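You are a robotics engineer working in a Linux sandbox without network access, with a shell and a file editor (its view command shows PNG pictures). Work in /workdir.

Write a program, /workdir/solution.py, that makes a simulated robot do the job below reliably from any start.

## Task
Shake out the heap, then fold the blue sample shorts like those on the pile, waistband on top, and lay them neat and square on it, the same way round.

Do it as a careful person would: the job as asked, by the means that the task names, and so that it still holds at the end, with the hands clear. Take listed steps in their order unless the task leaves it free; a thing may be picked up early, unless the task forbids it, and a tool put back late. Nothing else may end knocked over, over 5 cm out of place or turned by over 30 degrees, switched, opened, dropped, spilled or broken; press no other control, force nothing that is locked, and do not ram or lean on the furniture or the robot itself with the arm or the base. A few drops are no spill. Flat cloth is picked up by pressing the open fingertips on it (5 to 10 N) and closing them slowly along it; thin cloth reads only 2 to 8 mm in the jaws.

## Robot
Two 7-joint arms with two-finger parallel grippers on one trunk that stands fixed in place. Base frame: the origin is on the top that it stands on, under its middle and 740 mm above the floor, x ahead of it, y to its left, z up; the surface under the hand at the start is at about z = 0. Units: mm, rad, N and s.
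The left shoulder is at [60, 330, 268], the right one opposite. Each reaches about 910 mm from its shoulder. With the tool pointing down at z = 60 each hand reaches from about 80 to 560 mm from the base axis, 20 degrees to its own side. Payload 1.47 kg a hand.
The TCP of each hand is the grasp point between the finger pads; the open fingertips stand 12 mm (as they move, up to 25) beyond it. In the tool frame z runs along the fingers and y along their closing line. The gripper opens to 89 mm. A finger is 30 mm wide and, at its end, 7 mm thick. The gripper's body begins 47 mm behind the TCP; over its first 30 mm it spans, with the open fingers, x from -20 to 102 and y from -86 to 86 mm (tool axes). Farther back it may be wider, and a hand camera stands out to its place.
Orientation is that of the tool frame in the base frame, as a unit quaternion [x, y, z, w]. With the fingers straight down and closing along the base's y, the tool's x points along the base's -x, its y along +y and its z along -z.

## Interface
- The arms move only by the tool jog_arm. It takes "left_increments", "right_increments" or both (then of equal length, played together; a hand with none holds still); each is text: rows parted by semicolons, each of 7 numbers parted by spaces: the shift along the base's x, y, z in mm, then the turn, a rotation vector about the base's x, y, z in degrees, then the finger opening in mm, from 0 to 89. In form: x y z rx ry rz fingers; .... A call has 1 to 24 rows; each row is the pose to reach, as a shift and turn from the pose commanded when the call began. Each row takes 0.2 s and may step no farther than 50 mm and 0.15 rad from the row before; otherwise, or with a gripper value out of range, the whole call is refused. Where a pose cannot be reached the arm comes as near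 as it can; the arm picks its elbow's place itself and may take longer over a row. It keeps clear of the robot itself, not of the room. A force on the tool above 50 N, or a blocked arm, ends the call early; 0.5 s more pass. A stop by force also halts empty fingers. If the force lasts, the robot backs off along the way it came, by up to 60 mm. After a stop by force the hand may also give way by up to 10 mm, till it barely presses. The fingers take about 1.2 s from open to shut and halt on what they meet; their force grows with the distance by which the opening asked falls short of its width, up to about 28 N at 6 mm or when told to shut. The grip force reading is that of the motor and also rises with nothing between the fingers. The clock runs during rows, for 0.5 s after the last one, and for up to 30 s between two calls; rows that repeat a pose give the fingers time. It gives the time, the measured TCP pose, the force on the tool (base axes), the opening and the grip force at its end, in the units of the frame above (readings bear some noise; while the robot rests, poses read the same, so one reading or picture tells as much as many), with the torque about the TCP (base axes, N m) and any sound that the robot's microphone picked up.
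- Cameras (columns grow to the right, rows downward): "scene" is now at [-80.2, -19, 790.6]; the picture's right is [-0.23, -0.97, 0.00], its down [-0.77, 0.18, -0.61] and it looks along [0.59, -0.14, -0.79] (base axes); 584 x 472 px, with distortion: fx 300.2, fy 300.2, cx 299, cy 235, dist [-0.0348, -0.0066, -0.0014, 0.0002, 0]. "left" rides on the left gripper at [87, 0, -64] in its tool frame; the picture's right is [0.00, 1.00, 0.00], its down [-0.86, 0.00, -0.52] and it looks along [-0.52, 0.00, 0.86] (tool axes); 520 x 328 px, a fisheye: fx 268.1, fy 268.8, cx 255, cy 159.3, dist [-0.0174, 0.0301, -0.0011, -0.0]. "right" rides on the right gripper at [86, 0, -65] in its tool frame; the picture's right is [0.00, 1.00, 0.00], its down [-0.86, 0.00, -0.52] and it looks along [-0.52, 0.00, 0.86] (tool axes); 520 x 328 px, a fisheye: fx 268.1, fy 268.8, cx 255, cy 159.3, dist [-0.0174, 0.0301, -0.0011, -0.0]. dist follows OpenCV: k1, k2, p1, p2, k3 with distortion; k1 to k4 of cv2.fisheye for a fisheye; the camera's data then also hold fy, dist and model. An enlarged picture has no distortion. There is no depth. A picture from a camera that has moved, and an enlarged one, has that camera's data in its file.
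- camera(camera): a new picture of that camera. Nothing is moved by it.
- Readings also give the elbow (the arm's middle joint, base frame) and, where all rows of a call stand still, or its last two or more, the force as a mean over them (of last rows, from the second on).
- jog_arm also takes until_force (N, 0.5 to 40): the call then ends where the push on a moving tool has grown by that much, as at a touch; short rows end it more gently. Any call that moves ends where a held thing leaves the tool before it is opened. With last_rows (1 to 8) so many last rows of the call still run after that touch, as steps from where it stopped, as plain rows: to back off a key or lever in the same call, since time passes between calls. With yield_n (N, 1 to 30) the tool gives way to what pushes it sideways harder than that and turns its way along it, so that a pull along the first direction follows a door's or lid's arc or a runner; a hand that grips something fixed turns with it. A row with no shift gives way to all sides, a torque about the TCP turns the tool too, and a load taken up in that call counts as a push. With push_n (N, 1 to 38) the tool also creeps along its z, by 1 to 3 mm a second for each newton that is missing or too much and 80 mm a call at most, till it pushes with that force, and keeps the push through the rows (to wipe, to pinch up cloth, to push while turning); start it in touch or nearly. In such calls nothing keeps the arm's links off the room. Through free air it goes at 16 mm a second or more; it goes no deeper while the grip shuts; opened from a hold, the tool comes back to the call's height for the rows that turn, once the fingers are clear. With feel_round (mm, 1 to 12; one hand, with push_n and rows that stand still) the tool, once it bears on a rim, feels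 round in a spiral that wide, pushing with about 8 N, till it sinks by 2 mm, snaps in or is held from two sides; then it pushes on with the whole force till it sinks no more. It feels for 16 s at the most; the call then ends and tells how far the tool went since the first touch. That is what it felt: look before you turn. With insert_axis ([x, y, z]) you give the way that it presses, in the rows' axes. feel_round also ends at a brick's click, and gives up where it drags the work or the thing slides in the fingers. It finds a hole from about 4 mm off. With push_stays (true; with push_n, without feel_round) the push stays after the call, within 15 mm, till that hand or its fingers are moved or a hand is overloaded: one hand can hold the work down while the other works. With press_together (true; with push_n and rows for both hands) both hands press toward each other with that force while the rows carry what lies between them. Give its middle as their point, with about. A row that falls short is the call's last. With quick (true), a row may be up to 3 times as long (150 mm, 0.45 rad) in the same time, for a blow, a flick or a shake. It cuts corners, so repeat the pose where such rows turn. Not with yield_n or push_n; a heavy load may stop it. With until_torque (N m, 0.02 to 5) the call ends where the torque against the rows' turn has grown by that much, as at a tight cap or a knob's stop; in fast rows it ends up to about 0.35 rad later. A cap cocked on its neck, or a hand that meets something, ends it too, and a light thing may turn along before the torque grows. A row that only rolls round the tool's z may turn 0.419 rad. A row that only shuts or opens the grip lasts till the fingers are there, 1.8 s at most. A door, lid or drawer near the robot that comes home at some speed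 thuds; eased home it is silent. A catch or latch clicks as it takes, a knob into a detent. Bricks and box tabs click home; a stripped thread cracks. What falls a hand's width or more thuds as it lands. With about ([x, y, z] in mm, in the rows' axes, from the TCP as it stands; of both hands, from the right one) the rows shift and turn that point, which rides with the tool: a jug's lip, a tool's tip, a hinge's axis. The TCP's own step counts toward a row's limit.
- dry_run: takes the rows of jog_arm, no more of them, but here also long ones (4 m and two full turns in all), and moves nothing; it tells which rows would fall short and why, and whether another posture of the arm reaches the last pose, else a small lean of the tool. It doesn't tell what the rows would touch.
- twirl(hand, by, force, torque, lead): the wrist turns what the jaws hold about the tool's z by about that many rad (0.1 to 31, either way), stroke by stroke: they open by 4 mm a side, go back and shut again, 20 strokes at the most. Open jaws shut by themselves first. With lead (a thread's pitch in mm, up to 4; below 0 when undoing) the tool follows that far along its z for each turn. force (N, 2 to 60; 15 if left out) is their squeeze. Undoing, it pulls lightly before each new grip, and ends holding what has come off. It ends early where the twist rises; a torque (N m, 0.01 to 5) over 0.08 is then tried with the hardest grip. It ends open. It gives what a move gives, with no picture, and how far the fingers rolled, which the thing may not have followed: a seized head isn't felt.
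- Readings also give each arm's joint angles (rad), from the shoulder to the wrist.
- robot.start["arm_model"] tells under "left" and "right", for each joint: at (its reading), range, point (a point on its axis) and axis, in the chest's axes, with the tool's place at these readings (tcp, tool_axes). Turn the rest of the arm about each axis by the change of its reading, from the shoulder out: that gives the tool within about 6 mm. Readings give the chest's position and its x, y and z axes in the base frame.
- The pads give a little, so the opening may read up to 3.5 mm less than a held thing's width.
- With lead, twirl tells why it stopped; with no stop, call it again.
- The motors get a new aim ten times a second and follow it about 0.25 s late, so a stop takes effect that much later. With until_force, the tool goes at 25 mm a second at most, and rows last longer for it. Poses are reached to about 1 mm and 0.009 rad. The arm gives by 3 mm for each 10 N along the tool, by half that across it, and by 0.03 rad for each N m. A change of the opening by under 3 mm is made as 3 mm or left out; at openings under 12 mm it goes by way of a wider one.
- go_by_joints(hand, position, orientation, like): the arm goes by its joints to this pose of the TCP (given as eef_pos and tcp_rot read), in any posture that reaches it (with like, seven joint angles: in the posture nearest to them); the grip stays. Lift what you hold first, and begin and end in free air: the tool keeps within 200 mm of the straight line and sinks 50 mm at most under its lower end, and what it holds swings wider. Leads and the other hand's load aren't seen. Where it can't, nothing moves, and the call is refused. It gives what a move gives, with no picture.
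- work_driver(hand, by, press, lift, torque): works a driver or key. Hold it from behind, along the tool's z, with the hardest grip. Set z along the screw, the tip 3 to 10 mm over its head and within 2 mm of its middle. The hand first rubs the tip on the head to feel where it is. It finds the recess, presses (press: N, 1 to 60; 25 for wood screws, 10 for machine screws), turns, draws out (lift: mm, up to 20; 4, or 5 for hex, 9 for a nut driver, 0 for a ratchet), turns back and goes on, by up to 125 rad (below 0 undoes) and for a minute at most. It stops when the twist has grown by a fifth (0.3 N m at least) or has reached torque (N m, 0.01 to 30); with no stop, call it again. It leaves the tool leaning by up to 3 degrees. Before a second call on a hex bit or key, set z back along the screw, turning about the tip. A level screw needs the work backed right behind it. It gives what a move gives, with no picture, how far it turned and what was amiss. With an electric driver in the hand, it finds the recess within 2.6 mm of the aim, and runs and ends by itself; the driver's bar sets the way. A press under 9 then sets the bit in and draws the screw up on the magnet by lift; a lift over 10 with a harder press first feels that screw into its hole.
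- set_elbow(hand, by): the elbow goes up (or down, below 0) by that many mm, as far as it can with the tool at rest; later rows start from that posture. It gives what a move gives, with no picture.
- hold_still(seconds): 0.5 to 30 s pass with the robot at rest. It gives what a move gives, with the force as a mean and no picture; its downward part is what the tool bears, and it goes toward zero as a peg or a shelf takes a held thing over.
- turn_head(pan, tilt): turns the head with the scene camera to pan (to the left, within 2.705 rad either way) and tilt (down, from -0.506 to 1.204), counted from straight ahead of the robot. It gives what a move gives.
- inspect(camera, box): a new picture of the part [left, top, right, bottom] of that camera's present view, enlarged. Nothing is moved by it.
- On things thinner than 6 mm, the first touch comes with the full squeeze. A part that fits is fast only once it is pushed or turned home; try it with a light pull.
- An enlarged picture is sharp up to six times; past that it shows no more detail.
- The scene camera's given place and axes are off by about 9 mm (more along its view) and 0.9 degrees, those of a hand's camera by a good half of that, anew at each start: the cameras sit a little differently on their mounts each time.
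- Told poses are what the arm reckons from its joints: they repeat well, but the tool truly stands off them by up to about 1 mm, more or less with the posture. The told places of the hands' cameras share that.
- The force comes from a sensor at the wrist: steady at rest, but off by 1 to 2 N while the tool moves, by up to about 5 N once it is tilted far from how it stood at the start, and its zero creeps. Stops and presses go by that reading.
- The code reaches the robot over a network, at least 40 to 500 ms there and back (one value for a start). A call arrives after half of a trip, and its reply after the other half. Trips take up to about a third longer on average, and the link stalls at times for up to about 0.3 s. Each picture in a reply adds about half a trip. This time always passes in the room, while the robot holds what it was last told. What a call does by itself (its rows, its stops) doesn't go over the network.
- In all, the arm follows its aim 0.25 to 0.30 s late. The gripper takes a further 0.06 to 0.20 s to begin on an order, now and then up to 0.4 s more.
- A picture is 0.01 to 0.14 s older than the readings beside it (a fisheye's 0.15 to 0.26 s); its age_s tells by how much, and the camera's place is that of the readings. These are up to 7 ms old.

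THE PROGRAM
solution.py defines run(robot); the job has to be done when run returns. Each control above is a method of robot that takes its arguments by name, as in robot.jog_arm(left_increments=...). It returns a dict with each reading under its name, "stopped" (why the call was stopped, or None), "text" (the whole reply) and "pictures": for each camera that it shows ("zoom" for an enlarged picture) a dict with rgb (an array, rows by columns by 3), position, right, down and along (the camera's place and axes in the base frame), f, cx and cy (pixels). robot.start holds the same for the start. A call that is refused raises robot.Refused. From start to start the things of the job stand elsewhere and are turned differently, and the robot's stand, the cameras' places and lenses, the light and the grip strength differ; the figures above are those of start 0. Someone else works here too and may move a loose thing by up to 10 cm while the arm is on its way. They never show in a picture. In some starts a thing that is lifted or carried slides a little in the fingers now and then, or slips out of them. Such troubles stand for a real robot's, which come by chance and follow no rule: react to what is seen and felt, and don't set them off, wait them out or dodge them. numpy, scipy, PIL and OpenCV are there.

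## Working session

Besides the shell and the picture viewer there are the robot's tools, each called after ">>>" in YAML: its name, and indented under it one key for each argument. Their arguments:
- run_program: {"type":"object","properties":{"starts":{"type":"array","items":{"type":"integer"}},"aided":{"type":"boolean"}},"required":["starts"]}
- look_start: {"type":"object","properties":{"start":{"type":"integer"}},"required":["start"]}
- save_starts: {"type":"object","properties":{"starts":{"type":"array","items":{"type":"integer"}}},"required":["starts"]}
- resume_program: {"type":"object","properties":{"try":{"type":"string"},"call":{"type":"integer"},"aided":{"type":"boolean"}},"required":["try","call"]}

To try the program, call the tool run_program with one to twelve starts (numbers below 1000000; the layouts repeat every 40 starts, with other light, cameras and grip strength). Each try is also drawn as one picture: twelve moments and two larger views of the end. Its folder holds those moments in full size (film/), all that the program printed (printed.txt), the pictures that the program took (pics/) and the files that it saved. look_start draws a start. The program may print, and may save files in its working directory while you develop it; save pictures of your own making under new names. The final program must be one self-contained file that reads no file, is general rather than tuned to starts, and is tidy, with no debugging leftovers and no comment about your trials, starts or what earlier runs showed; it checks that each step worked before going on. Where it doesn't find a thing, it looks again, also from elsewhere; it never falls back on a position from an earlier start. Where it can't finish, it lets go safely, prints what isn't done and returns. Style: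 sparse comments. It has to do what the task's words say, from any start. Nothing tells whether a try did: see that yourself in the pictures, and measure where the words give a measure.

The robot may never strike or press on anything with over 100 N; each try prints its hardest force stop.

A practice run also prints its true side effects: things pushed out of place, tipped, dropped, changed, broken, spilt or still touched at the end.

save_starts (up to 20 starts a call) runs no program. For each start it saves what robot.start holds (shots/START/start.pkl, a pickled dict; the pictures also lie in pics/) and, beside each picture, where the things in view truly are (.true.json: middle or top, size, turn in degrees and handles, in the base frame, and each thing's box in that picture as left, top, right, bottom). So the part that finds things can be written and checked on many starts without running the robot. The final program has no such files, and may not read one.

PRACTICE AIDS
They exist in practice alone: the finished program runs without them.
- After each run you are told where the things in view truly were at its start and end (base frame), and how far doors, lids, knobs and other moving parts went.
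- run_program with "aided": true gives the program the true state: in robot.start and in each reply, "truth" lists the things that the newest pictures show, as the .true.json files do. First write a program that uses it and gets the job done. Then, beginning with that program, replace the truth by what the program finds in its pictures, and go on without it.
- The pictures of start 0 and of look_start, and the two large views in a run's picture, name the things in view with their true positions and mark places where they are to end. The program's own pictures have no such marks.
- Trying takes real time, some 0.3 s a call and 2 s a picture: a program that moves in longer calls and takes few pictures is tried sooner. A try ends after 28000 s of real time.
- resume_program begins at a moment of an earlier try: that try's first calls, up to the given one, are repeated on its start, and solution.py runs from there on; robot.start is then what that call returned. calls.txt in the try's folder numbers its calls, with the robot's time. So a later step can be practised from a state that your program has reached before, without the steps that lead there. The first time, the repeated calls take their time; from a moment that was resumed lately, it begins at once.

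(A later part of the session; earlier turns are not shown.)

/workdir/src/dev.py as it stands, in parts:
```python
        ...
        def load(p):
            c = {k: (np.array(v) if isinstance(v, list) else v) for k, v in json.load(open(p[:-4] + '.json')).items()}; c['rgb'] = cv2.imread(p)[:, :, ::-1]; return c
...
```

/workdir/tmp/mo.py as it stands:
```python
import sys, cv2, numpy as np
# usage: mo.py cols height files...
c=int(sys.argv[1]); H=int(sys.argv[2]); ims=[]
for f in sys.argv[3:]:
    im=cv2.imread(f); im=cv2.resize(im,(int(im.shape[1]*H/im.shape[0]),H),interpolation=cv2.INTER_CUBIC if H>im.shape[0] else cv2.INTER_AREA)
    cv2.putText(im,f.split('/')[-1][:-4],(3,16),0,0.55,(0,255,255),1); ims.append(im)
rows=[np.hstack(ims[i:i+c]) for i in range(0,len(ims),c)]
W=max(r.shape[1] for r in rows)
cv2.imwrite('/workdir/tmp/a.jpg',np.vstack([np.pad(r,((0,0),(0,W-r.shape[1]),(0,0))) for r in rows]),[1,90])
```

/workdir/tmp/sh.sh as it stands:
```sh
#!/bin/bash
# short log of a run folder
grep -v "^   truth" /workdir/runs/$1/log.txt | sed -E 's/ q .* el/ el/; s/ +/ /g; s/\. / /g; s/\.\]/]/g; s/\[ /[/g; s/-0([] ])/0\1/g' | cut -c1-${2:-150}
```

View /workdir/tmp/a.jpg

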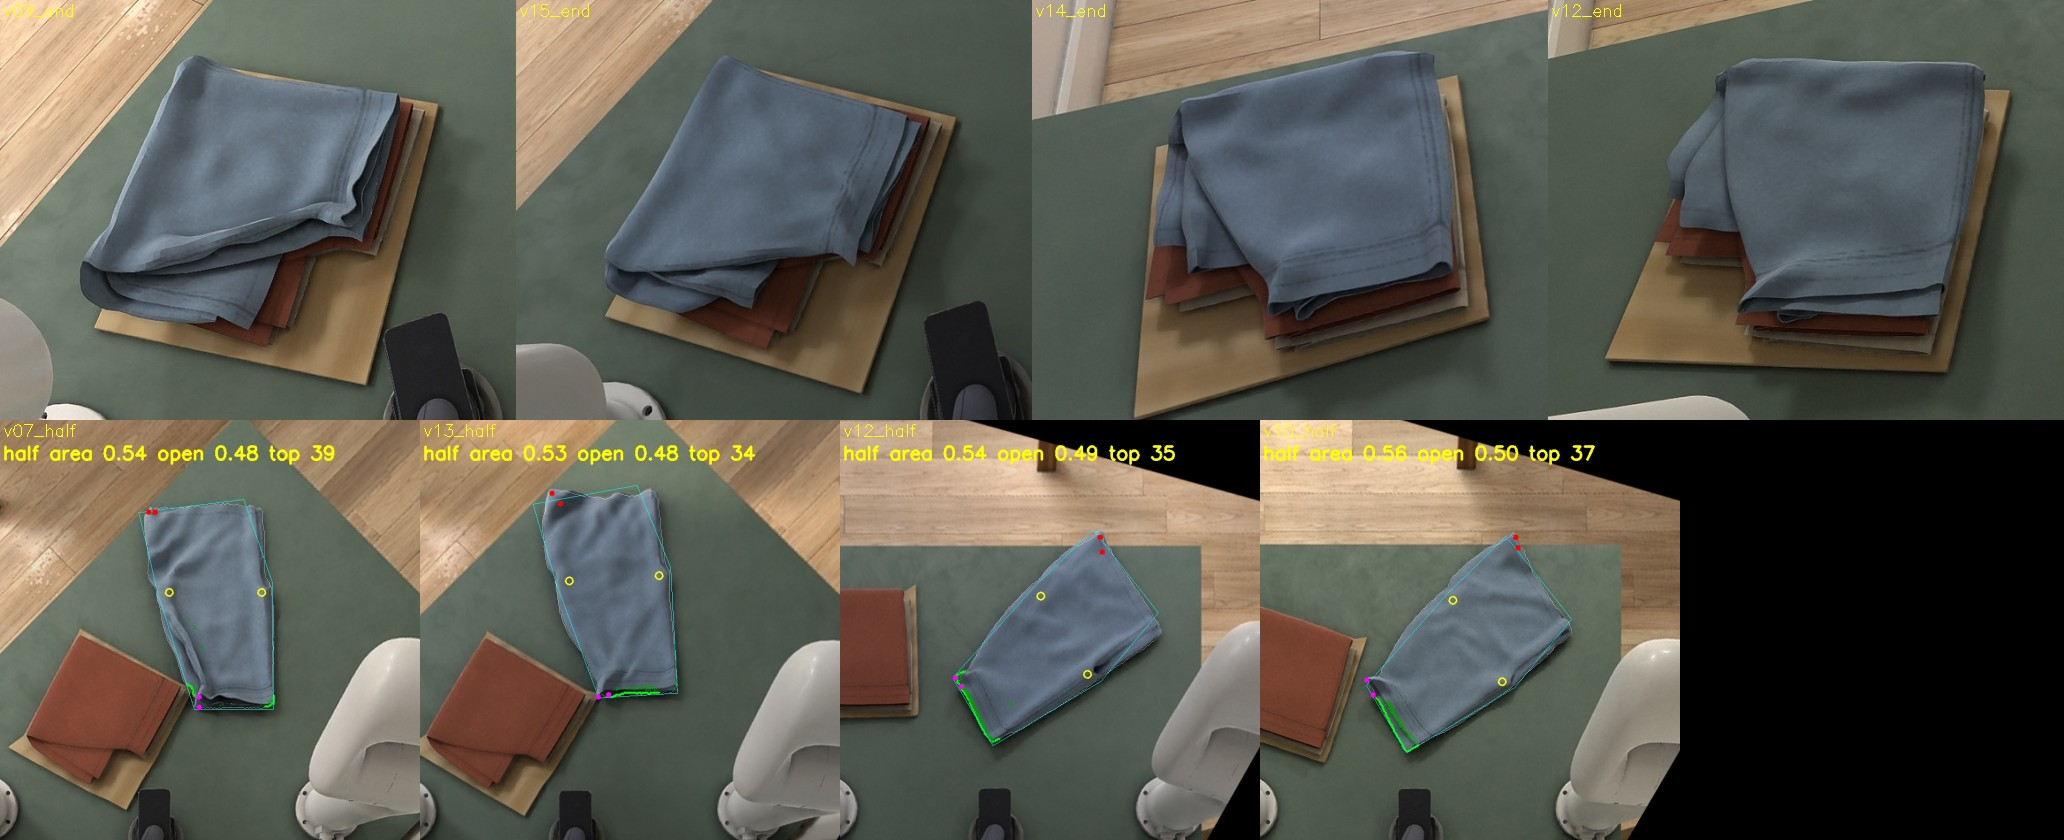

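```bash
cd /workdir && for s in 0 1 2 13; do echo == $s; tmp/sh.sh 025_start$s 130 | sed -n '/STEP stack/,$p' | grep -v "^half\|twists" | cut -c1-110 | awk 'NR>5' | head -16; done; cat runs/025_start0/v09_end.jpg >/dev/null; grep -h "truth" runs/025_start{0,1,2,13}/log.txt | tail -1; python3 - <<'E'
import pickle,glob
for s in (0,1,2,13):
    f=sorted(glob.glob(f'/workdir/runs/025_start{s}/v*_end.pkl'))[-1]
    print(pickle.load(open(f,'rb'))['truth'])
E
```

```text
== 0
l t164.5 [471 -22 31] err [3 -2 0] face -90 [1 0] F [1 0 9] w 6.6 g 23.4 el-664 1191s
r t164.5 [471 -198 30] err [2 2 -1] face -90 [0 0] F [0 1 7] w 6.6 g 25.3 el-244 1191s
l t166.6 [474 -24 320] err [-4 2 -6] face -90 [0 0] F [0 -2 -2] w 6.2 g 23.1 el-634 1215s
r t166.6 [474 -197 320] err [-3 -2 -5] face -90 [0 0] F [0 2 -2] w 5.9 g 22.4 el-144 1215s
l t169.6 [204 199 340] err [1 -1 0] face -28 [-2 2] F [1 0 -1] w 6.2 g 22.6 el-475 1242s
r t169.6 [359 116 340] err [0 0 1] face -28 [0 0] F [-1 1 -2] w 5.9 g 23.1 el-251 1242s
l t173.6 [136 70 270] err [0 1 0] face -28 [-22 -25] F [3 -1 -1] w 6.2 g 22.2 el-496 1275s
r t173.6 [291 -12 270] err [0 0 0] face -28 [-19 -36] F [-2 2 -1] w 5.9 g 22.0 el-284 1275s
l t176.9 [225 238 80] err [2 -1 2] face -28 [-24 -4] F [3 -3 2] w 6.2 g 22.9 el-543 1306s
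r t176.9 [380 156 80] err [-2 1 2] face -28 [-7 -13] F [-4 2 1] w 5.9 g 21.6 el-380 1306s
l t179.1 [226 237 82] err [0 0 0] face -28 [-24 -4] F [0 0 -1] w 49.5 g 0.0 el-543 1327s
r t179.1 [378 157 82] err [-1 0 0] face -28 [-7 -13] F [0 0 0] w 50.3 g 0.0 el-380 1327s
l t182.1 [450 420 380] err [-2 2 -2] face 13 [-1 1] F [0 0 0] w 88.5 g 0.0 el-581 1335s
r t182.1 [640 -440 380] err [4 -1 -1] face -11 [3 0] F [0 0 0] w 88.9 g 0.1 el-231 1335s
STEP inspect after call 98 t 182.1
end box [-152 -164] [120 102]
== 1
l t278.3 [494 15 30] err [2 -2 1] face -87 [1 0] F [1 0 7] w 9.9 g 26.9 el-566 1922s
r t278.3 [503 -155 31] err [3 1 -1] face -87 [0 0] F [0 1 8] w 7.3 g 20.5 el-236 1922s
l t280.6 [496 13 320] err [-2 2 -6] face -87 [0 0] F [0 0 -1] w 9.2 g 24.8 el-570 1944s
r t280.6 [506 -154 320] err [-2 -1 -4] face -87 [0 0] F [0 1 -1] w 6.8 g 18.9 el-140 1944s
l t283.9 [205 232 340] err [1 0 0] face -31 [-6 4] F [2 -1 -1] w 7.9 g 20.6 el-541 1967s
r t283.9 [352 144 340] err [-1 0 -1] face -31 [0 0] F [-2 1 -1] w 6.4 g 18.5 el-229 1967s
l t287.9 [131 107 270] err [0 0 1] face -31 [-26 -17] F [4 -3 -2] w 7.7 g 20.3 el-560 2004s
r t287.9 [278 19 270] err [0 0 0] face -31 [-21 -34] F [-5 3 1] w 6.4 g 17.5 el-258 2004s
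l t291.3 [228 270 80] err [1 -1 1] face -30 [-26 -7] F [2 -3 1] w 7.7 g 20.4 el-560 2031s
r t291.3 [375 182 80] err [-2 0 0] face -31 [-8 -13] F [-4 2 1] w 6.4 g 18.1 el-347 2031s
l t292.8 [229 269 81] err [-2 2 -1] face -31 [-26 -7] F [0 -1 -1] w 49.9 g 0.2 el-560 2038s
r t292.8 [374 183 80] err [3 -1 0] face -31 [-8 -13] F [0 0 1] w 49.9 g 0.0 el-347 2038s
l t295.9 [450 420 380] err [0 0 0] face 13 [0 0] F [0 0 0] w 88.9 g 0.1 el-561 2045s
r t295.9 [640 -440 380] err [0 1 0] face -11 [3 -1] F [0 0 0] w 88.9 g 0.0 el-194 2045s
STEP inspect after call 168 t 295.9
end box [-151 -161] [118 110]
== 2
l t291.1 [465 -82 30] err [2 -3 1] face 31 [0 0] F [0 -1 7] w 8.1 g 27.6 el-438 1863s
r t291.1 [316 -171 30] err [1 2 2] face 31 [0 0] F [0 2 8] w 10.4 g 25.9 el-268 1863s
l t294.2 [466 -85 320] err [-2 3 -6] face 31 [0 0] F [0 0 -1] w 7.5 g 26.9 el-384 1891s
r t294.2 [318 -169 320] err [-1 -1 -3] face 31 [0 0] F [0 0 -2] w 9.6 g 24.0 el-119 1891s
l t298.0 [431 367 340] err [0 0 0] face 90 [0 0] F [0 -1 -1] w 7.2 g 25.5 el-204 1924s
r t298.0 [433 193 340] err [0 0 0] face 90 [5 7] F [-1 1 -2] w 9.6 g 23.9 el-408 1924s
l t302.1 [286 365 270] err [0 -1 0] face 91 [-40 0] F [0 0 -1] w 6.7 g 25.1 el-241 1959s
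r t302.1 [288 191 270] err [0 0 0] face 91 [-39 2] F [0 0 -2] w 9.3 g 23.2 el-452 1959s
l t305.8 [476 367 80] err [0 1 0] face 91 [-15 0] F [-1 -1 1] w 6.7 g 24.7 el-381 1992s
r t305.8 [478 193 80] err [0 0 0] face 91 [-12 5] F [-1 0 0] w 9.6 g 23.2 el-482 1992s
l t307.3 [476 368 80] err [0 0 0] face 91 [-15 0] F [0 0 0] w 49.9 g 0.0 el-381 2002s
r t307.3 [478 194 80] err [0 0 0] face 91 [-11 5] F [0 0 0] w 49.6 g 0.0 el-482 2002s
l t309.7 [450 420 380] err [0 0 0] face 13 [0 0] F [0 0 0] w 88.7 g 0.1 el-235 2010s
r t309.7 [640 -440 380] err [-1 -1 0] face -11 [3 0] F [0 0 -1] w 88.7 g 0.0 el-422 2010s
STEP inspect after call 158 t 309.7
end box [-130 -178] [126 102]
== 13
l t206.5 [456 -68 30] err [2 -2 0] face 31 [0 0] F [0 -1 8] w 6.8 g 24.4 el-423 1402s
r t206.5 [301 -161 29] err [2 1 2] face 31 [1 0] F [1 -1 7] w 8.5 g 24.1 el-267 1402s
l t208.7 [458 -70 320] err [-2 3 -6] face 31 [0 0] F [0 0 -1] w 6.8 g 23.7 el-364 1423s
r t208.7 [303 -160 320] err [-2 -1 -4] face 31 [0 0] F [0 1 -1] w 8.1 g 23.3 el-132 1423s
l t212.0 [403 323 340] err [1 -1 1] face 71 [0 0] F [0 0 -1] w 6.4 g 23.6 el-177 1447s
r t212.0 [346 151 340] err [0 0 -1] face 71 [0 0] F [0 1 -1] w 7.5 g 22.6 el-354 1447s
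l t216.1 [266 369 270] err [0 0 0] face 71 [-38 13] F [0 -1 -1] w 6.4 g 22.6 el-209 1485s
r t216.1 [208 198 270] err [0 1 1] face 71 [-38 13] F [0 1 -1] w 7.5 g 21.8 el-371 1485s
l t219.7 [446 309 80] err [0 0 0] face 72 [-15 5] F [0 0 0] w 6.4 g 22.8 el-355 1516s
r t219.7 [388 137 80] err [0 0 0] face 71 [-14 5] F [0 1 1] w 7.5 g 21.4 el-424 1516s
l t221.3 [446 309 80] err [0 0 0] face 72 [-14 5] F [0 0 0] w 49.7 g 0.1 el-354 1527s
r t221.3 [388 137 80] err [0 0 -1] face 71 [-14 5] F [-1 0 0] w 49.7 g 0.0 el-423 1527s
l t224.4 [450 420 380] err [0 0 1] face 13 [0 0] F [0 0 0] w 88.8 g 0.1 el-233 1536s
r t224.4 [640 -440 380] err [1 1 0] face -11 [3 0] F [0 0 0] w 88.4 g 0.0 el-428 1536s
STEP inspect after call 127 t 224.4
end box [-136 -157] [156 106]
   truth open 0.32 top 74.0 corners [[328, 367, 46], [359, 377, 44], [227, 312, 69], [216, 291, 46]] neck [185.0, 177.0, 50.0]
{'name': 'blue sample shorts', 'centre': [265.0, 128.0, 50.0], 'corners': [[401.0, 152.0, 62.0], [189.0, 270.0, 67.0], [124.0, 143.0, 43.0], [297.0, -35.0, 56.0]], 'top_z': 85.0, 'own_corners': [[140.0, 168.0, 46.0], [134.0, 135.0, 42.0], [174.0, 31.0, 41.0], [179.0, 41.0, 75.0]], 'lies_open': 0.31, 'neck': [297.0, -34.0, 65.0]}
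{'name': 'blue sample shorts', 'centre': [259.0, 155.0, 50.0], 'corners': [[399.0, 178.0, 63.0], [197.0, 300.0, 57.0], [146.0, 79.0, 58.0], [267.0, -7.0, 57.0]], 'top_z': 74.0, 'own_corners': [[142.0, 171.0, 60.0], [158.0, 199.0, 39.0], [146.0, 79.0, 58.0], [165.0, 64.0, 44.0]], 'lies_open': 0.3, 'neck': [261.0, -2.0, 55.0]}
{'name': 'blue sample shorts', 'centre': [400.0, 269.0, 50.0], 'corners': [[486.0, 165.0, 67.0], [470.0, 406.0, 43.0], [334.0, 380.0, 39.0], [275.0, 168.0, 60.0]], 'top_z': 76.0, 'own_corners': [[361.0, 402.0, 52.0], [332.0, 375.0, 49.0], [269.0, 294.0, 41.0], [274.0, 310.0, 53.0]], 'lies_open': 0.31, 'neck': [275.0, 172.0, 69.0]}
{'name': 'blue sample shorts', 'centre': [336.0, 237.0, 49.0], 'corners': [[456.0, 347.0, 52.0], [318.0, 368.0, 52.0], [182.0, 169.0, 53.0], [387.0, 110.0, 61.0]], 'top_z': 74.0, 'own_corners': [[328.0, 367.0, 46.0], [359.0, 377.0, 44.0], [227.0, 312.0, 69.0], [216.0, 291.0, 46.0]], 'lies_open': 0.32, 'neck': [185.0, 177.0, 50.0]}
```

```bash
cd /workdir && for s in 3 4 8 11; do echo == $s; grep -E "STEP|RETRY|take|hems|half mis|seam|end box|arrange|twists|pile" runs/025_start$s/log.txt | cut -c1-140; done; python3 tmp/mo.py 5 400 runs/025_start3/v*.jpg
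```

```text
== 3
table [ 558. -386.    0.] 90.0 758.0 pile [304. 151.   0.] 81.03370287706687 2.240699999804167
STEP open_out after call 15 t 20.7
take share 0.26 cost 97
arrange 5 Non [ 355. -185.    0.] 10.0
arrange 35 ({' [280.  55.   0.] -40.0
STEP open_out after call 34 t 69.2
take share 0.49 cost 6
arrange 4 Non [ 355. -185.    0.] 0.0
arrange 35 ({' [ 280. -230.    0.] 40.0
STEP open_out after call 54 t 113.5
take share 0.80 cost 83
arrange 4 Non [ 355. -185.    0.] 0.0
arrange 73 ({' [610.  25.   0.] -10.0
STEP open_out after call 77 t 155.9
== 4
table [ 560. -390.    0.] 90.0 760.0 pile [303. 276.   0.] 73.27380327556517 2.437219816280125
STEP open_out after call 15 t 18.5
take share 0.29 cost 65
arrange 0 Non [355. -95.   0.] 0.0
arrange 8 ({' [175.  -5.   0.] 0.0
STEP open_out after call 33 t 51.0
take share 0.32 cost 83
arrange 0 Non [355. -95.   0.] 0.0
arrange 14 ({' [580.  40.   0.] 10.0
STEP open_out after call 56 t 101.0
take share 0.52 cost 45
arrange 0 Non [ 355. -170.    0.] 0.0
arrange 5 ({' [ 250. -125.    0.] 20.0
STEP open_out after call 80 t 146.8
take share 0.56 cost -20
arrange 0 Non [ 355. -170.    0.] 0.0
RETRY the layers do not come apart
arrange 0 Non [280.  85.   0.] -75.0
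STEP open_out after call 102 t 197.4
take share 0.32 cost -72
arrange 0 Non [355. -95.   0.] 0.0
arrange 4 ({' [190.  10.   0.] -10.0
STEP open_out after call 122 t 233.1
take share 0.59 cost 22
arrange 0 Non [ 355. -170.    0.] 0.0
arrange 82 ({' [ 205. -200.    0.] 10.0
STEP open_out after call 144 t 281.1
take share 0.81 cost -78
arrange 0 Non [355. -95.   0.] 0.0
arrange 17 ({' [175. -20.   0.] 0.0
STEP open_out after call 167 t 318.9
take share 0.64 cost -14
arrange 0 Non [ 355. -170.    0.] 0.0
arrange 44 ({' [ 595. -125.    0.] -20.0
STEP open_out after call 191 t 367.4
== 8
table [ 808. -158.    0.] 135.0 789.1311678041872 pile [213. 166.   0.] 134.16859459010377 1.5416496541378721
STEP open_out after call 15 t 16.7
take share 0.28 cost 104
arrange 8 Non [460. -50.   0.] 10.0
arrange 2 ({' [ 310. -140.    0.] 10.0
STEP open_out after call 36 t 58.1
take share 0.56 cost 21
arrange 8 Non [460. -50.   0.] 10.0
arrange 41 ({' [250. -80.   0.] 10.0
STEP open_out after call 59 t 100.2
take share 0.69 cost -111
arrange 8 Non [460. -50.   0.] 10.0
arrange 20 ({' [ 685. -155.    0.] 10.0
STEP open_out after call 81 t 141.9
take share 0.83 cost -27
arrange 8 Non [460. -50.   0.] 10.0
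arrange 8 ({' [640.  -5.   0.] 30.0
STEP open_out after call 103 t 184.3
take share 0.83 cost -5
arrange 8 Non [460. -50.   0.] 10.0
arrange 24 ({' [ 265. -170.    0.] 20.0
STEP open_out after call 127 t 223.8
take share 0.57 cost -105
arrange 8 Non [460. -50.   0.] 10.0
arrange 26 Non [ 265. -215.    0.] 30.0
STEP halve after call 152 t 279.1
seam 0.0314 [  2. -28.]
hems [310. 334.] [ 29. -26.]
seam 0.025 [  1. -21.]
hems [316. 316.] [-71. -71.]
RETRY the shorts do not lie flat
STEP open_out after call 169 t 293.3
take share 0.83 cost 10
arrange 8 Non [460. -50.   0.] 10.0
arrange 24 ({' [670. -35.   0.] 30.0
STEP open_out after call 194 t 339.2
== 11
table [ 810. -158.    0.] 135.0 790.5453813665604 pile [213. 156.   0.] 157.91148844010425 1.5629454034975423
STEP open_out after call 15 t 17.3
take share 0.29 cost 78
arrange 3 Non [ 475. -125.    0.] 10.0
arrange 2 ({' [325. -20.   0.] 0.0
STEP open_out after call 34 t 61.8
take share 0.50 cost -93
arrange 3 Non [ 475. -125.    0.] 10.0
arrange 38 ({' [ 700. -140.    0.] -20.0
STEP open_out after call 53 t 101.3
take share 0.69 cost -33
arrange 1 Non [ 445. -170.    0.] 10.0
arrange 7 ({' [325.  85.   0.] -10.0
STEP open_out after call 74 t 148.1
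take share 0.71 cost 14
arrange 1 Non [ 460. -155.    0.] 10.0
arrange 9 ({' [670.  40.   0.] 20.0
STEP open_out after call 97 t 191.9
take share 0.50 cost -2
arrange 1 Non [ 445. -170.    0.] 10.0
arrange 2 ({' [355.  25.   0.] 0.0
STEP open_out after call 118 t 237.7
take share 0.67 cost 52
arrange 1 Non [ 445. -170.    0.] 10.0
arrange 21 ({' [ 310. -110.    0.] 10.0
STEP open_out after call 142 t 283.5
take share 0.62 cost -1
arrange 1 Non [ 445. -170.    0.] 10.0
arrange 15 ({' [295.  70.   0.] 0.0
STEP open_out after call 167 t 333.9
```

View /workdir/tmp/a.jpg

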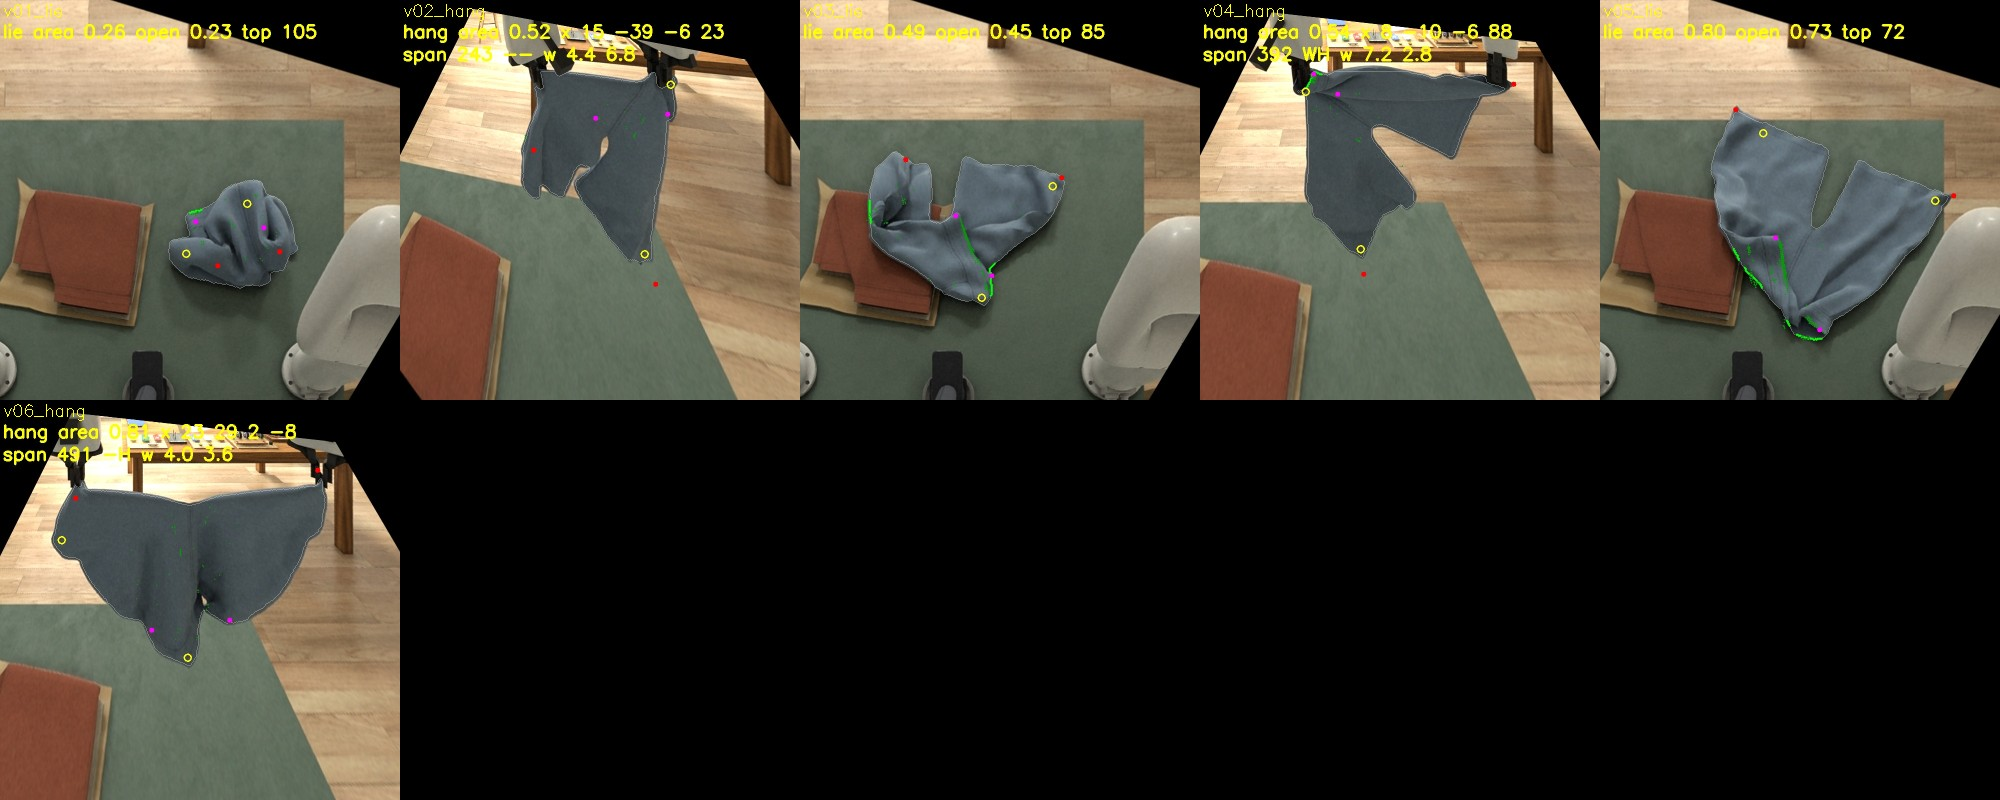

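```bash
cd /workdir && python3 tmp/mo.py 6 340 runs/025_start8/v*.jpg
```

```text
(no output)
```

View /workdir/tmp/a.jpg

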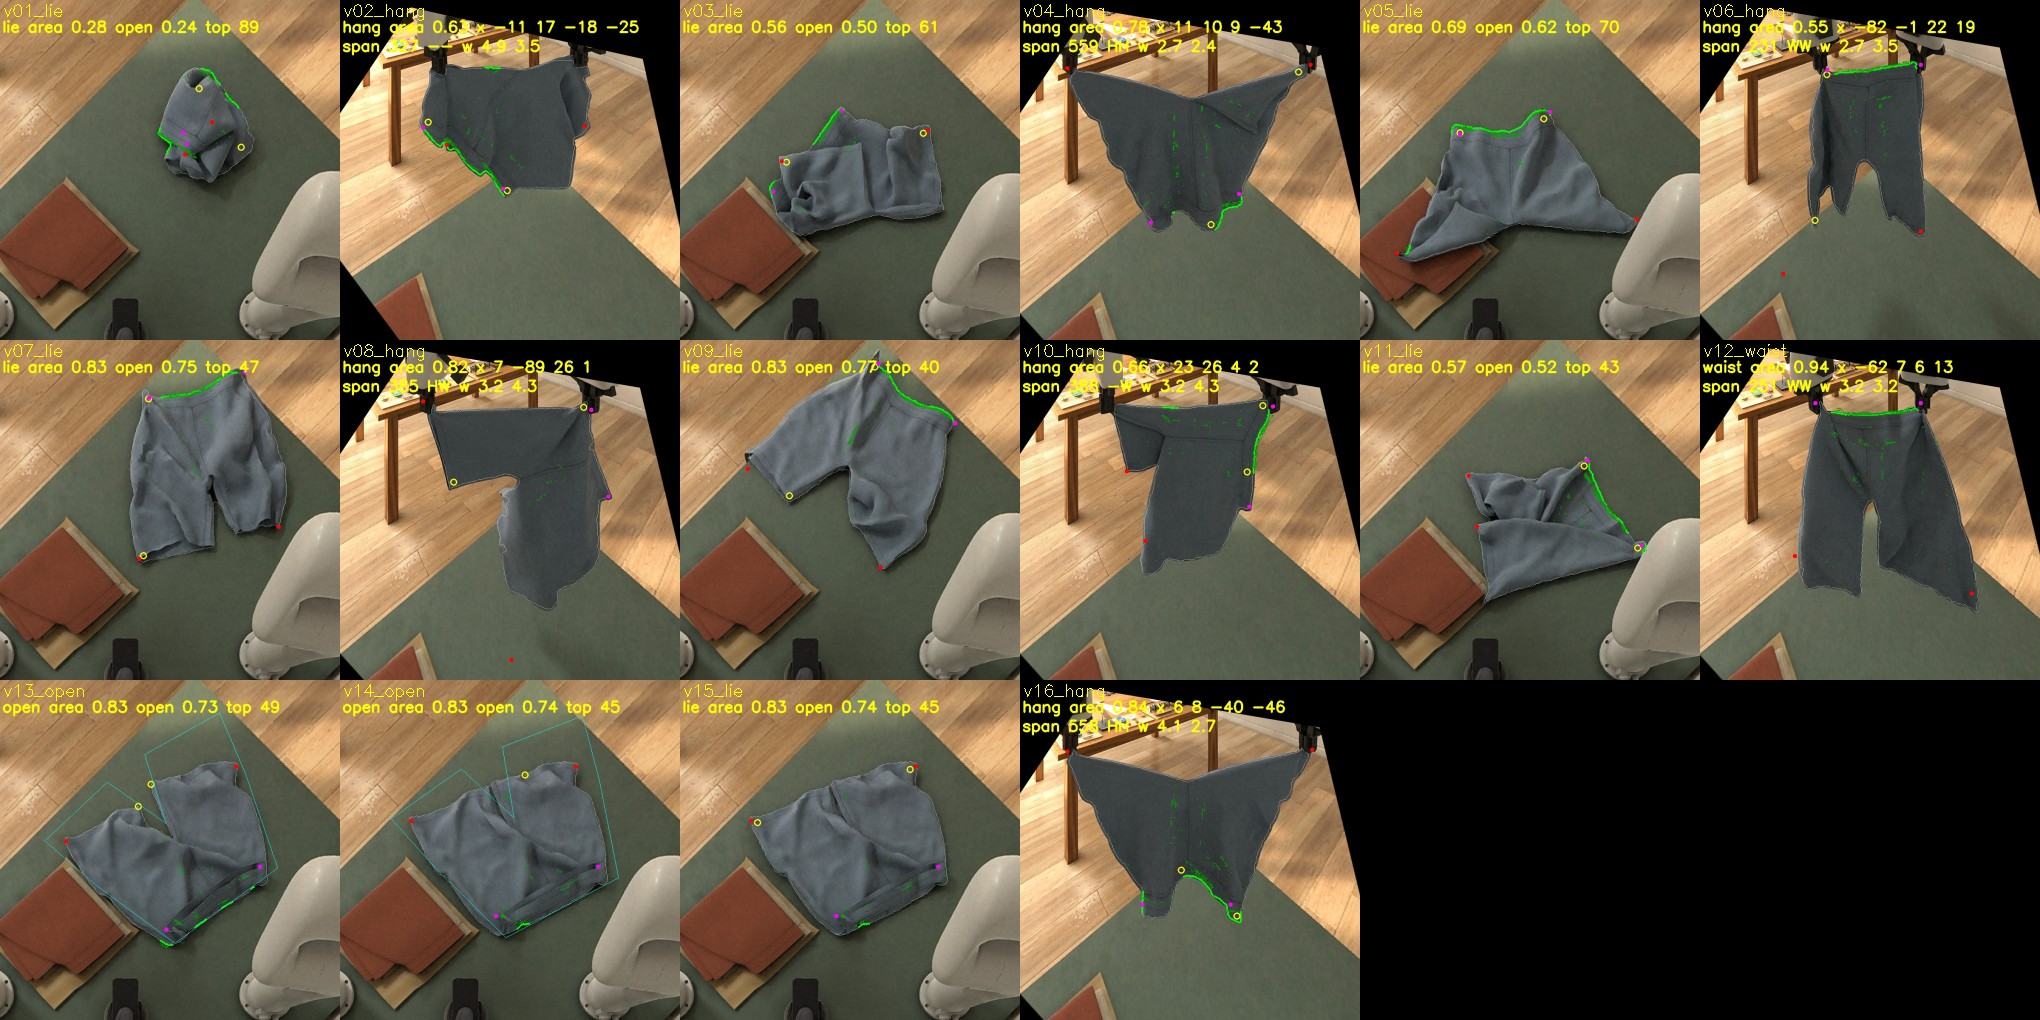

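```bash
cd /workdir && python3 tmp/mo.py 6 340 runs/025_start11/v*.jpg runs/025_start4/v*.jpg; tmp/sh.sh 025_start8 130 | sed -n '/after call 127/,/after call 152/p' | tail -22
```

```text
r t251.6 [311 -353 160] err [-1 0 -2] face -74 [-29 21] F [0 -1 -1] w 6.8 g 11.7 el-135 1698s
l t253.8 [440 63 520] err [0 1 -1] face 49 [5 -4] F [0 1 -1] w 3.5 g 6.7 el-620 1711s
r t253.8 [480 -163 520] err [0 0 0] face -6 [3 1] F [-1 0 -1] w 4.3 g 4.8 el-211 1711s
l t255.5 [412 226 519] err [25 -148 0] face 49 [5 -4] F [1 0 0] w 3.2 g 5.8 el-618 1720s
r t255.5 [508 -325 520] err [-25 149 0] face -6 [3 1] F [-1 0 -1] w 3.2 g 27.8 el-208 1720s
 ["stopped in row 3 (left hand): the force on the tool changed by as much as was asked; the commanded pose now lies on the row's l
l t256.4 [438 74 518] err [1 0 1] face 49 [5 -4] F [0 1 0] w 3.2 g 6.1 el-618 1724s
r t256.4 [482 -173 520] err [1 0 0] face -6 [3 1] F [-1 0 -1] w 3.2 g 28.2 el-210 1724s
l t261.6 [438 74 519] err [0 0 0] face 49 [5 -3] F [0 0 0] w 3.2 g 6.6 el-618 1750s
r t261.6 [483 -173 520] err [-1 0 0] face -6 [3 1] F [0 0 -1] w 3.2 g 27.9 el-209 1750s
arrange 26 Non [265 -215 0] 30.0
l t266.4 [600 124 440] err [0 0 0] face 69 [10 -4] F [1 0 -1] w 3.2 g 6.0 el-661 1781s
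r t266.4 [726 -94 440] err [0 0 0] face 13 [31 11] F [0 0 0] w 3.2 g 27.7 el-288 1781s
l t272.7 [245 -81 43] err [0 0 0] face 69 [0 0] F [1 0 0] w 3.2 g 6.6 el-586 1827s
r t272.7 [371 -299 43] err [1 0 0] face 14 [0 0] F [0 0 1] w 3.2 g 27.6 el-154 1827s
l t273.9 [213 -100 33] err [0 0 0] face 69 [0 0] F [1 0 1] w 3.2 g 5.9 el-575 1838s
r t273.9 [338 -318 33] err [0 0 1] face 14 [-3 0] F [1 1 4] w 3.2 g 27.8 el-143 1838s
l t276.6 [212 -100 34] err [0 0 0] face 69 [0 0] F [0 1 1] w 49.7 g 0.1 el-575 1857s
r t276.6 [339 -318 34] err [0 0 0] face 13 [-3 0] F [0 -1 0] w 49.7 g 0.1 el-142 1857s
l t279.1 [450 420 380] err [0 0 0] face 13 [0 0] F [0 0 1] w 88.8 g 0.0 el-628 1868s
r t279.1 [640 -440 380] err [0 0 -2] face -11 [3 -1] F [0 0 0] w 88.3 g 0.1 el-237 1868s
STEP halve after call 152 t 279.1
```

View /workdir/tmp/a.jpg

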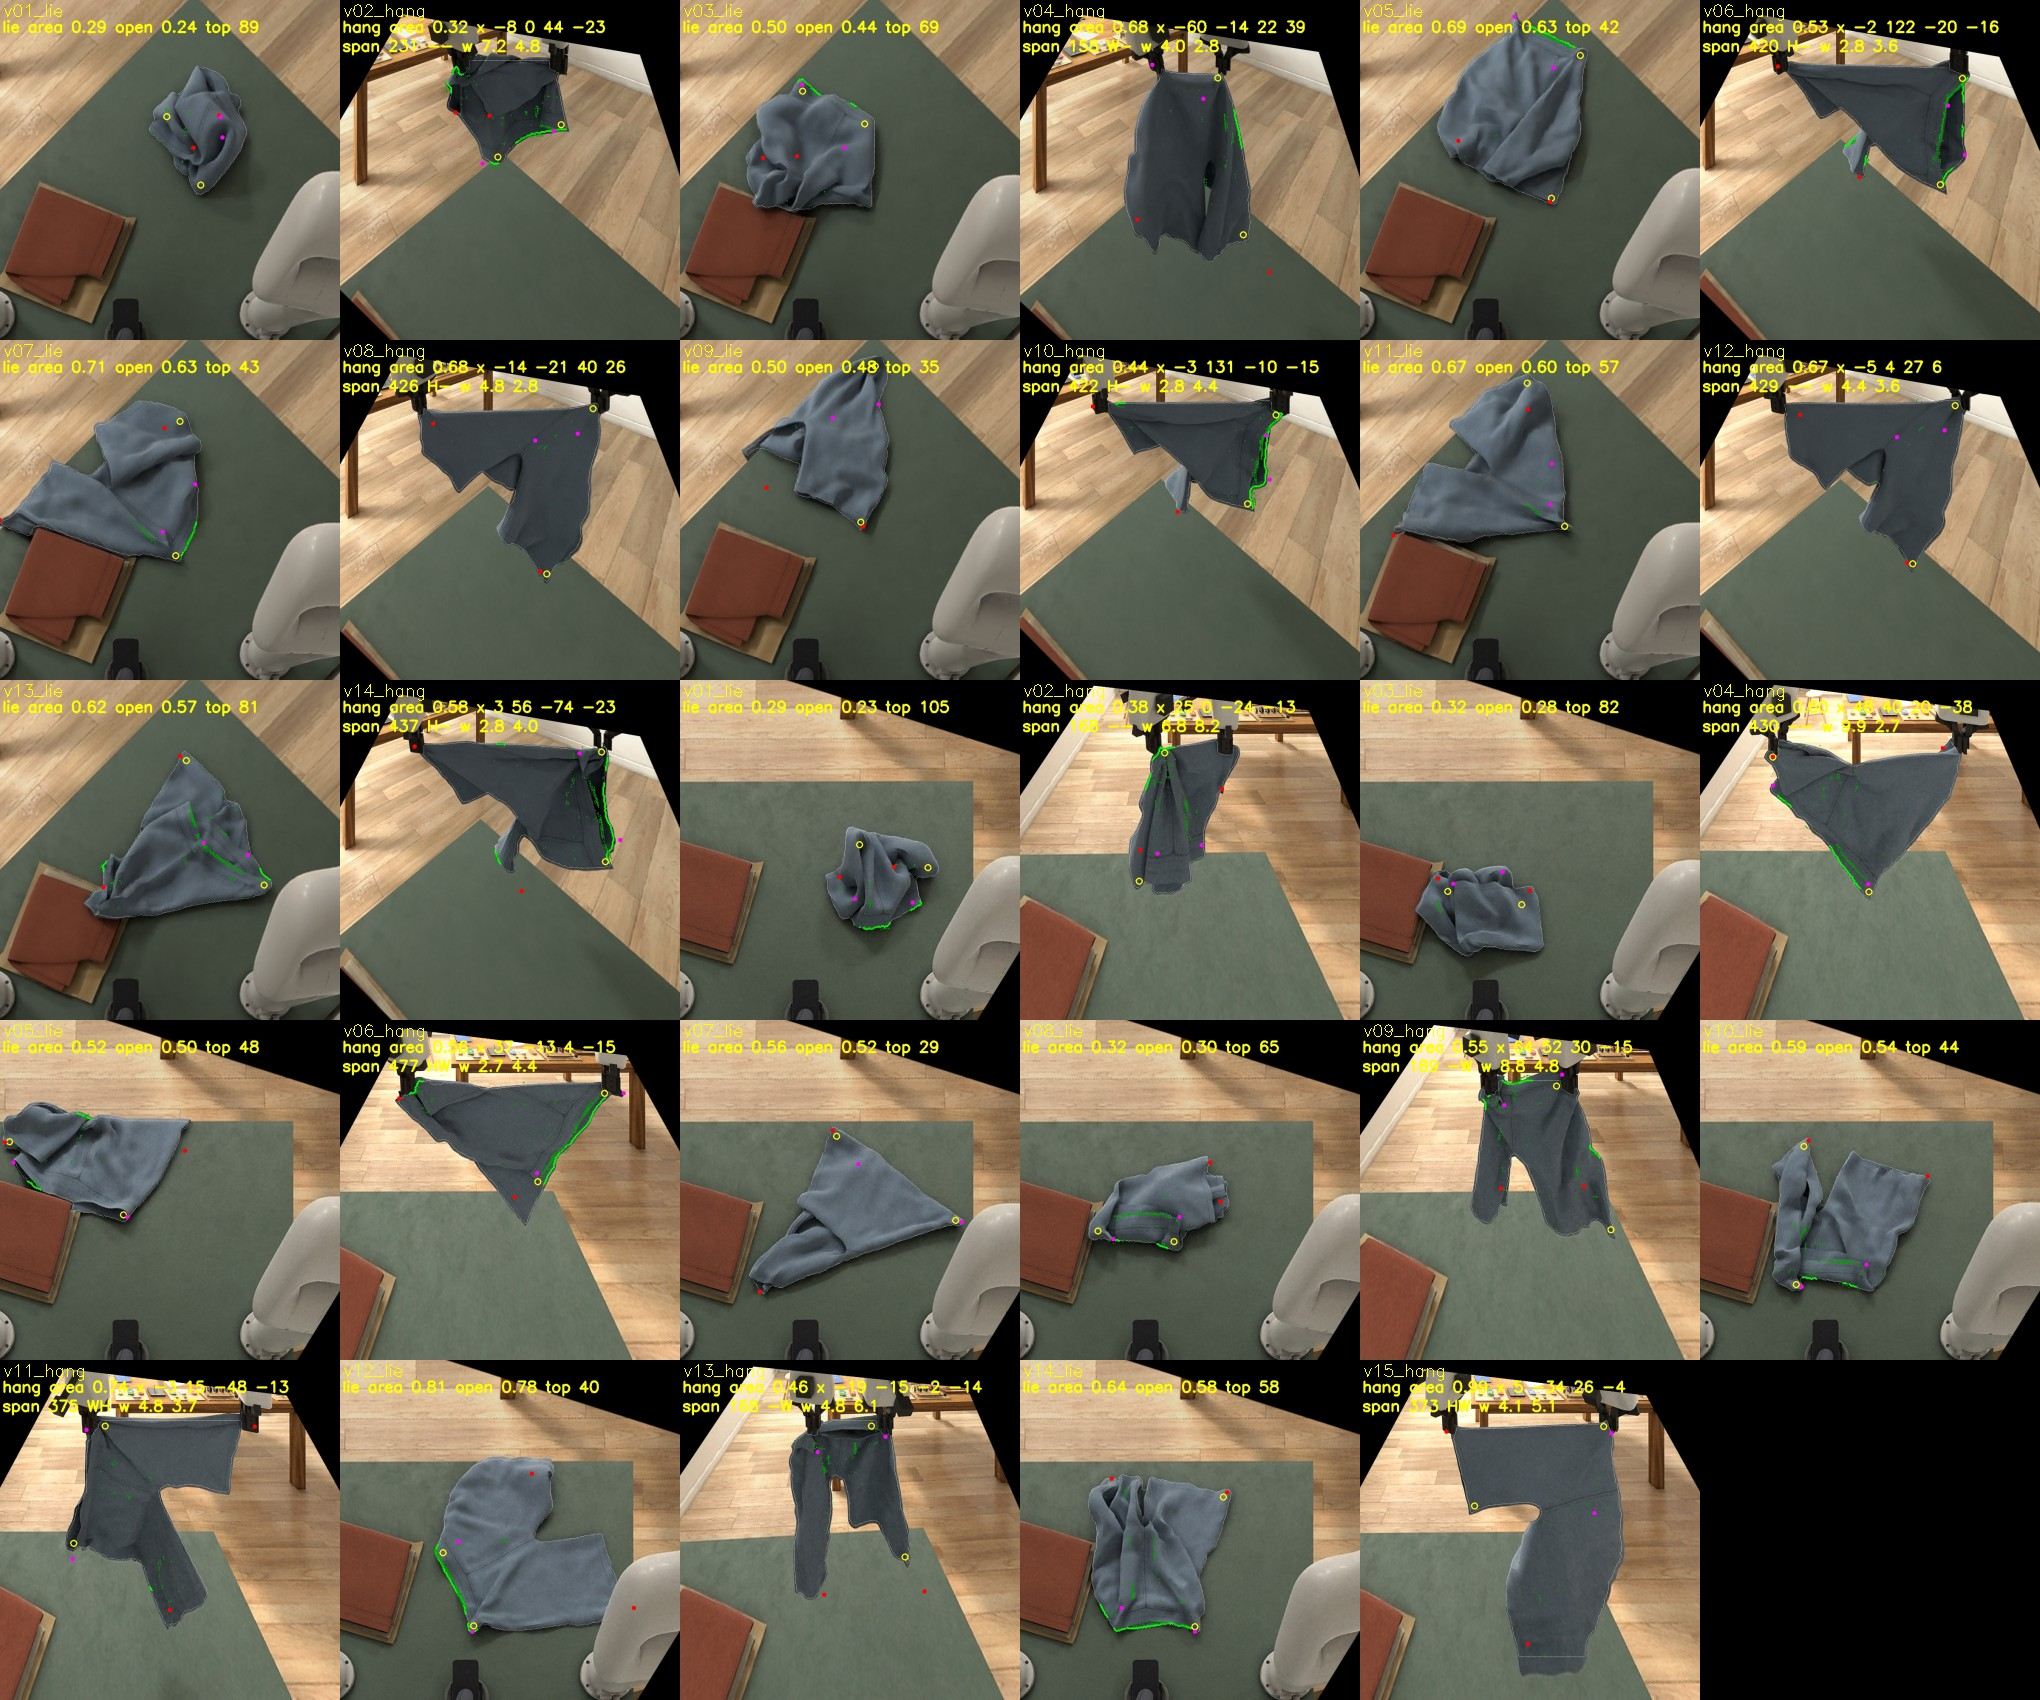

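```bash
cd /workdir && python3 - <<'E'
import cv2,glob,numpy as np
ims=[]
for s in (0,1,2,13):
    fs=sorted(glob.glob(f'runs/025_start{s}/v*_open.jpg'))
    w=sorted(glob.glob(f'runs/025_start{s}/v*_waist.jpg'))
    for f in (w[-1],fs[0],fs[-1]):
        im=cv2.imread(f)
        if 'open' in f: im=im[130:760,120:750]
        ims.append(cv2.resize(im,(480,480),interpolation=cv2.INTER_AREA))
cv2.imwrite('tmp/a.jpg',np.hstack([np.vstack(ims[i:i+3]) for i in range(0,12,3)]))
E
```

```text
(no output)
```

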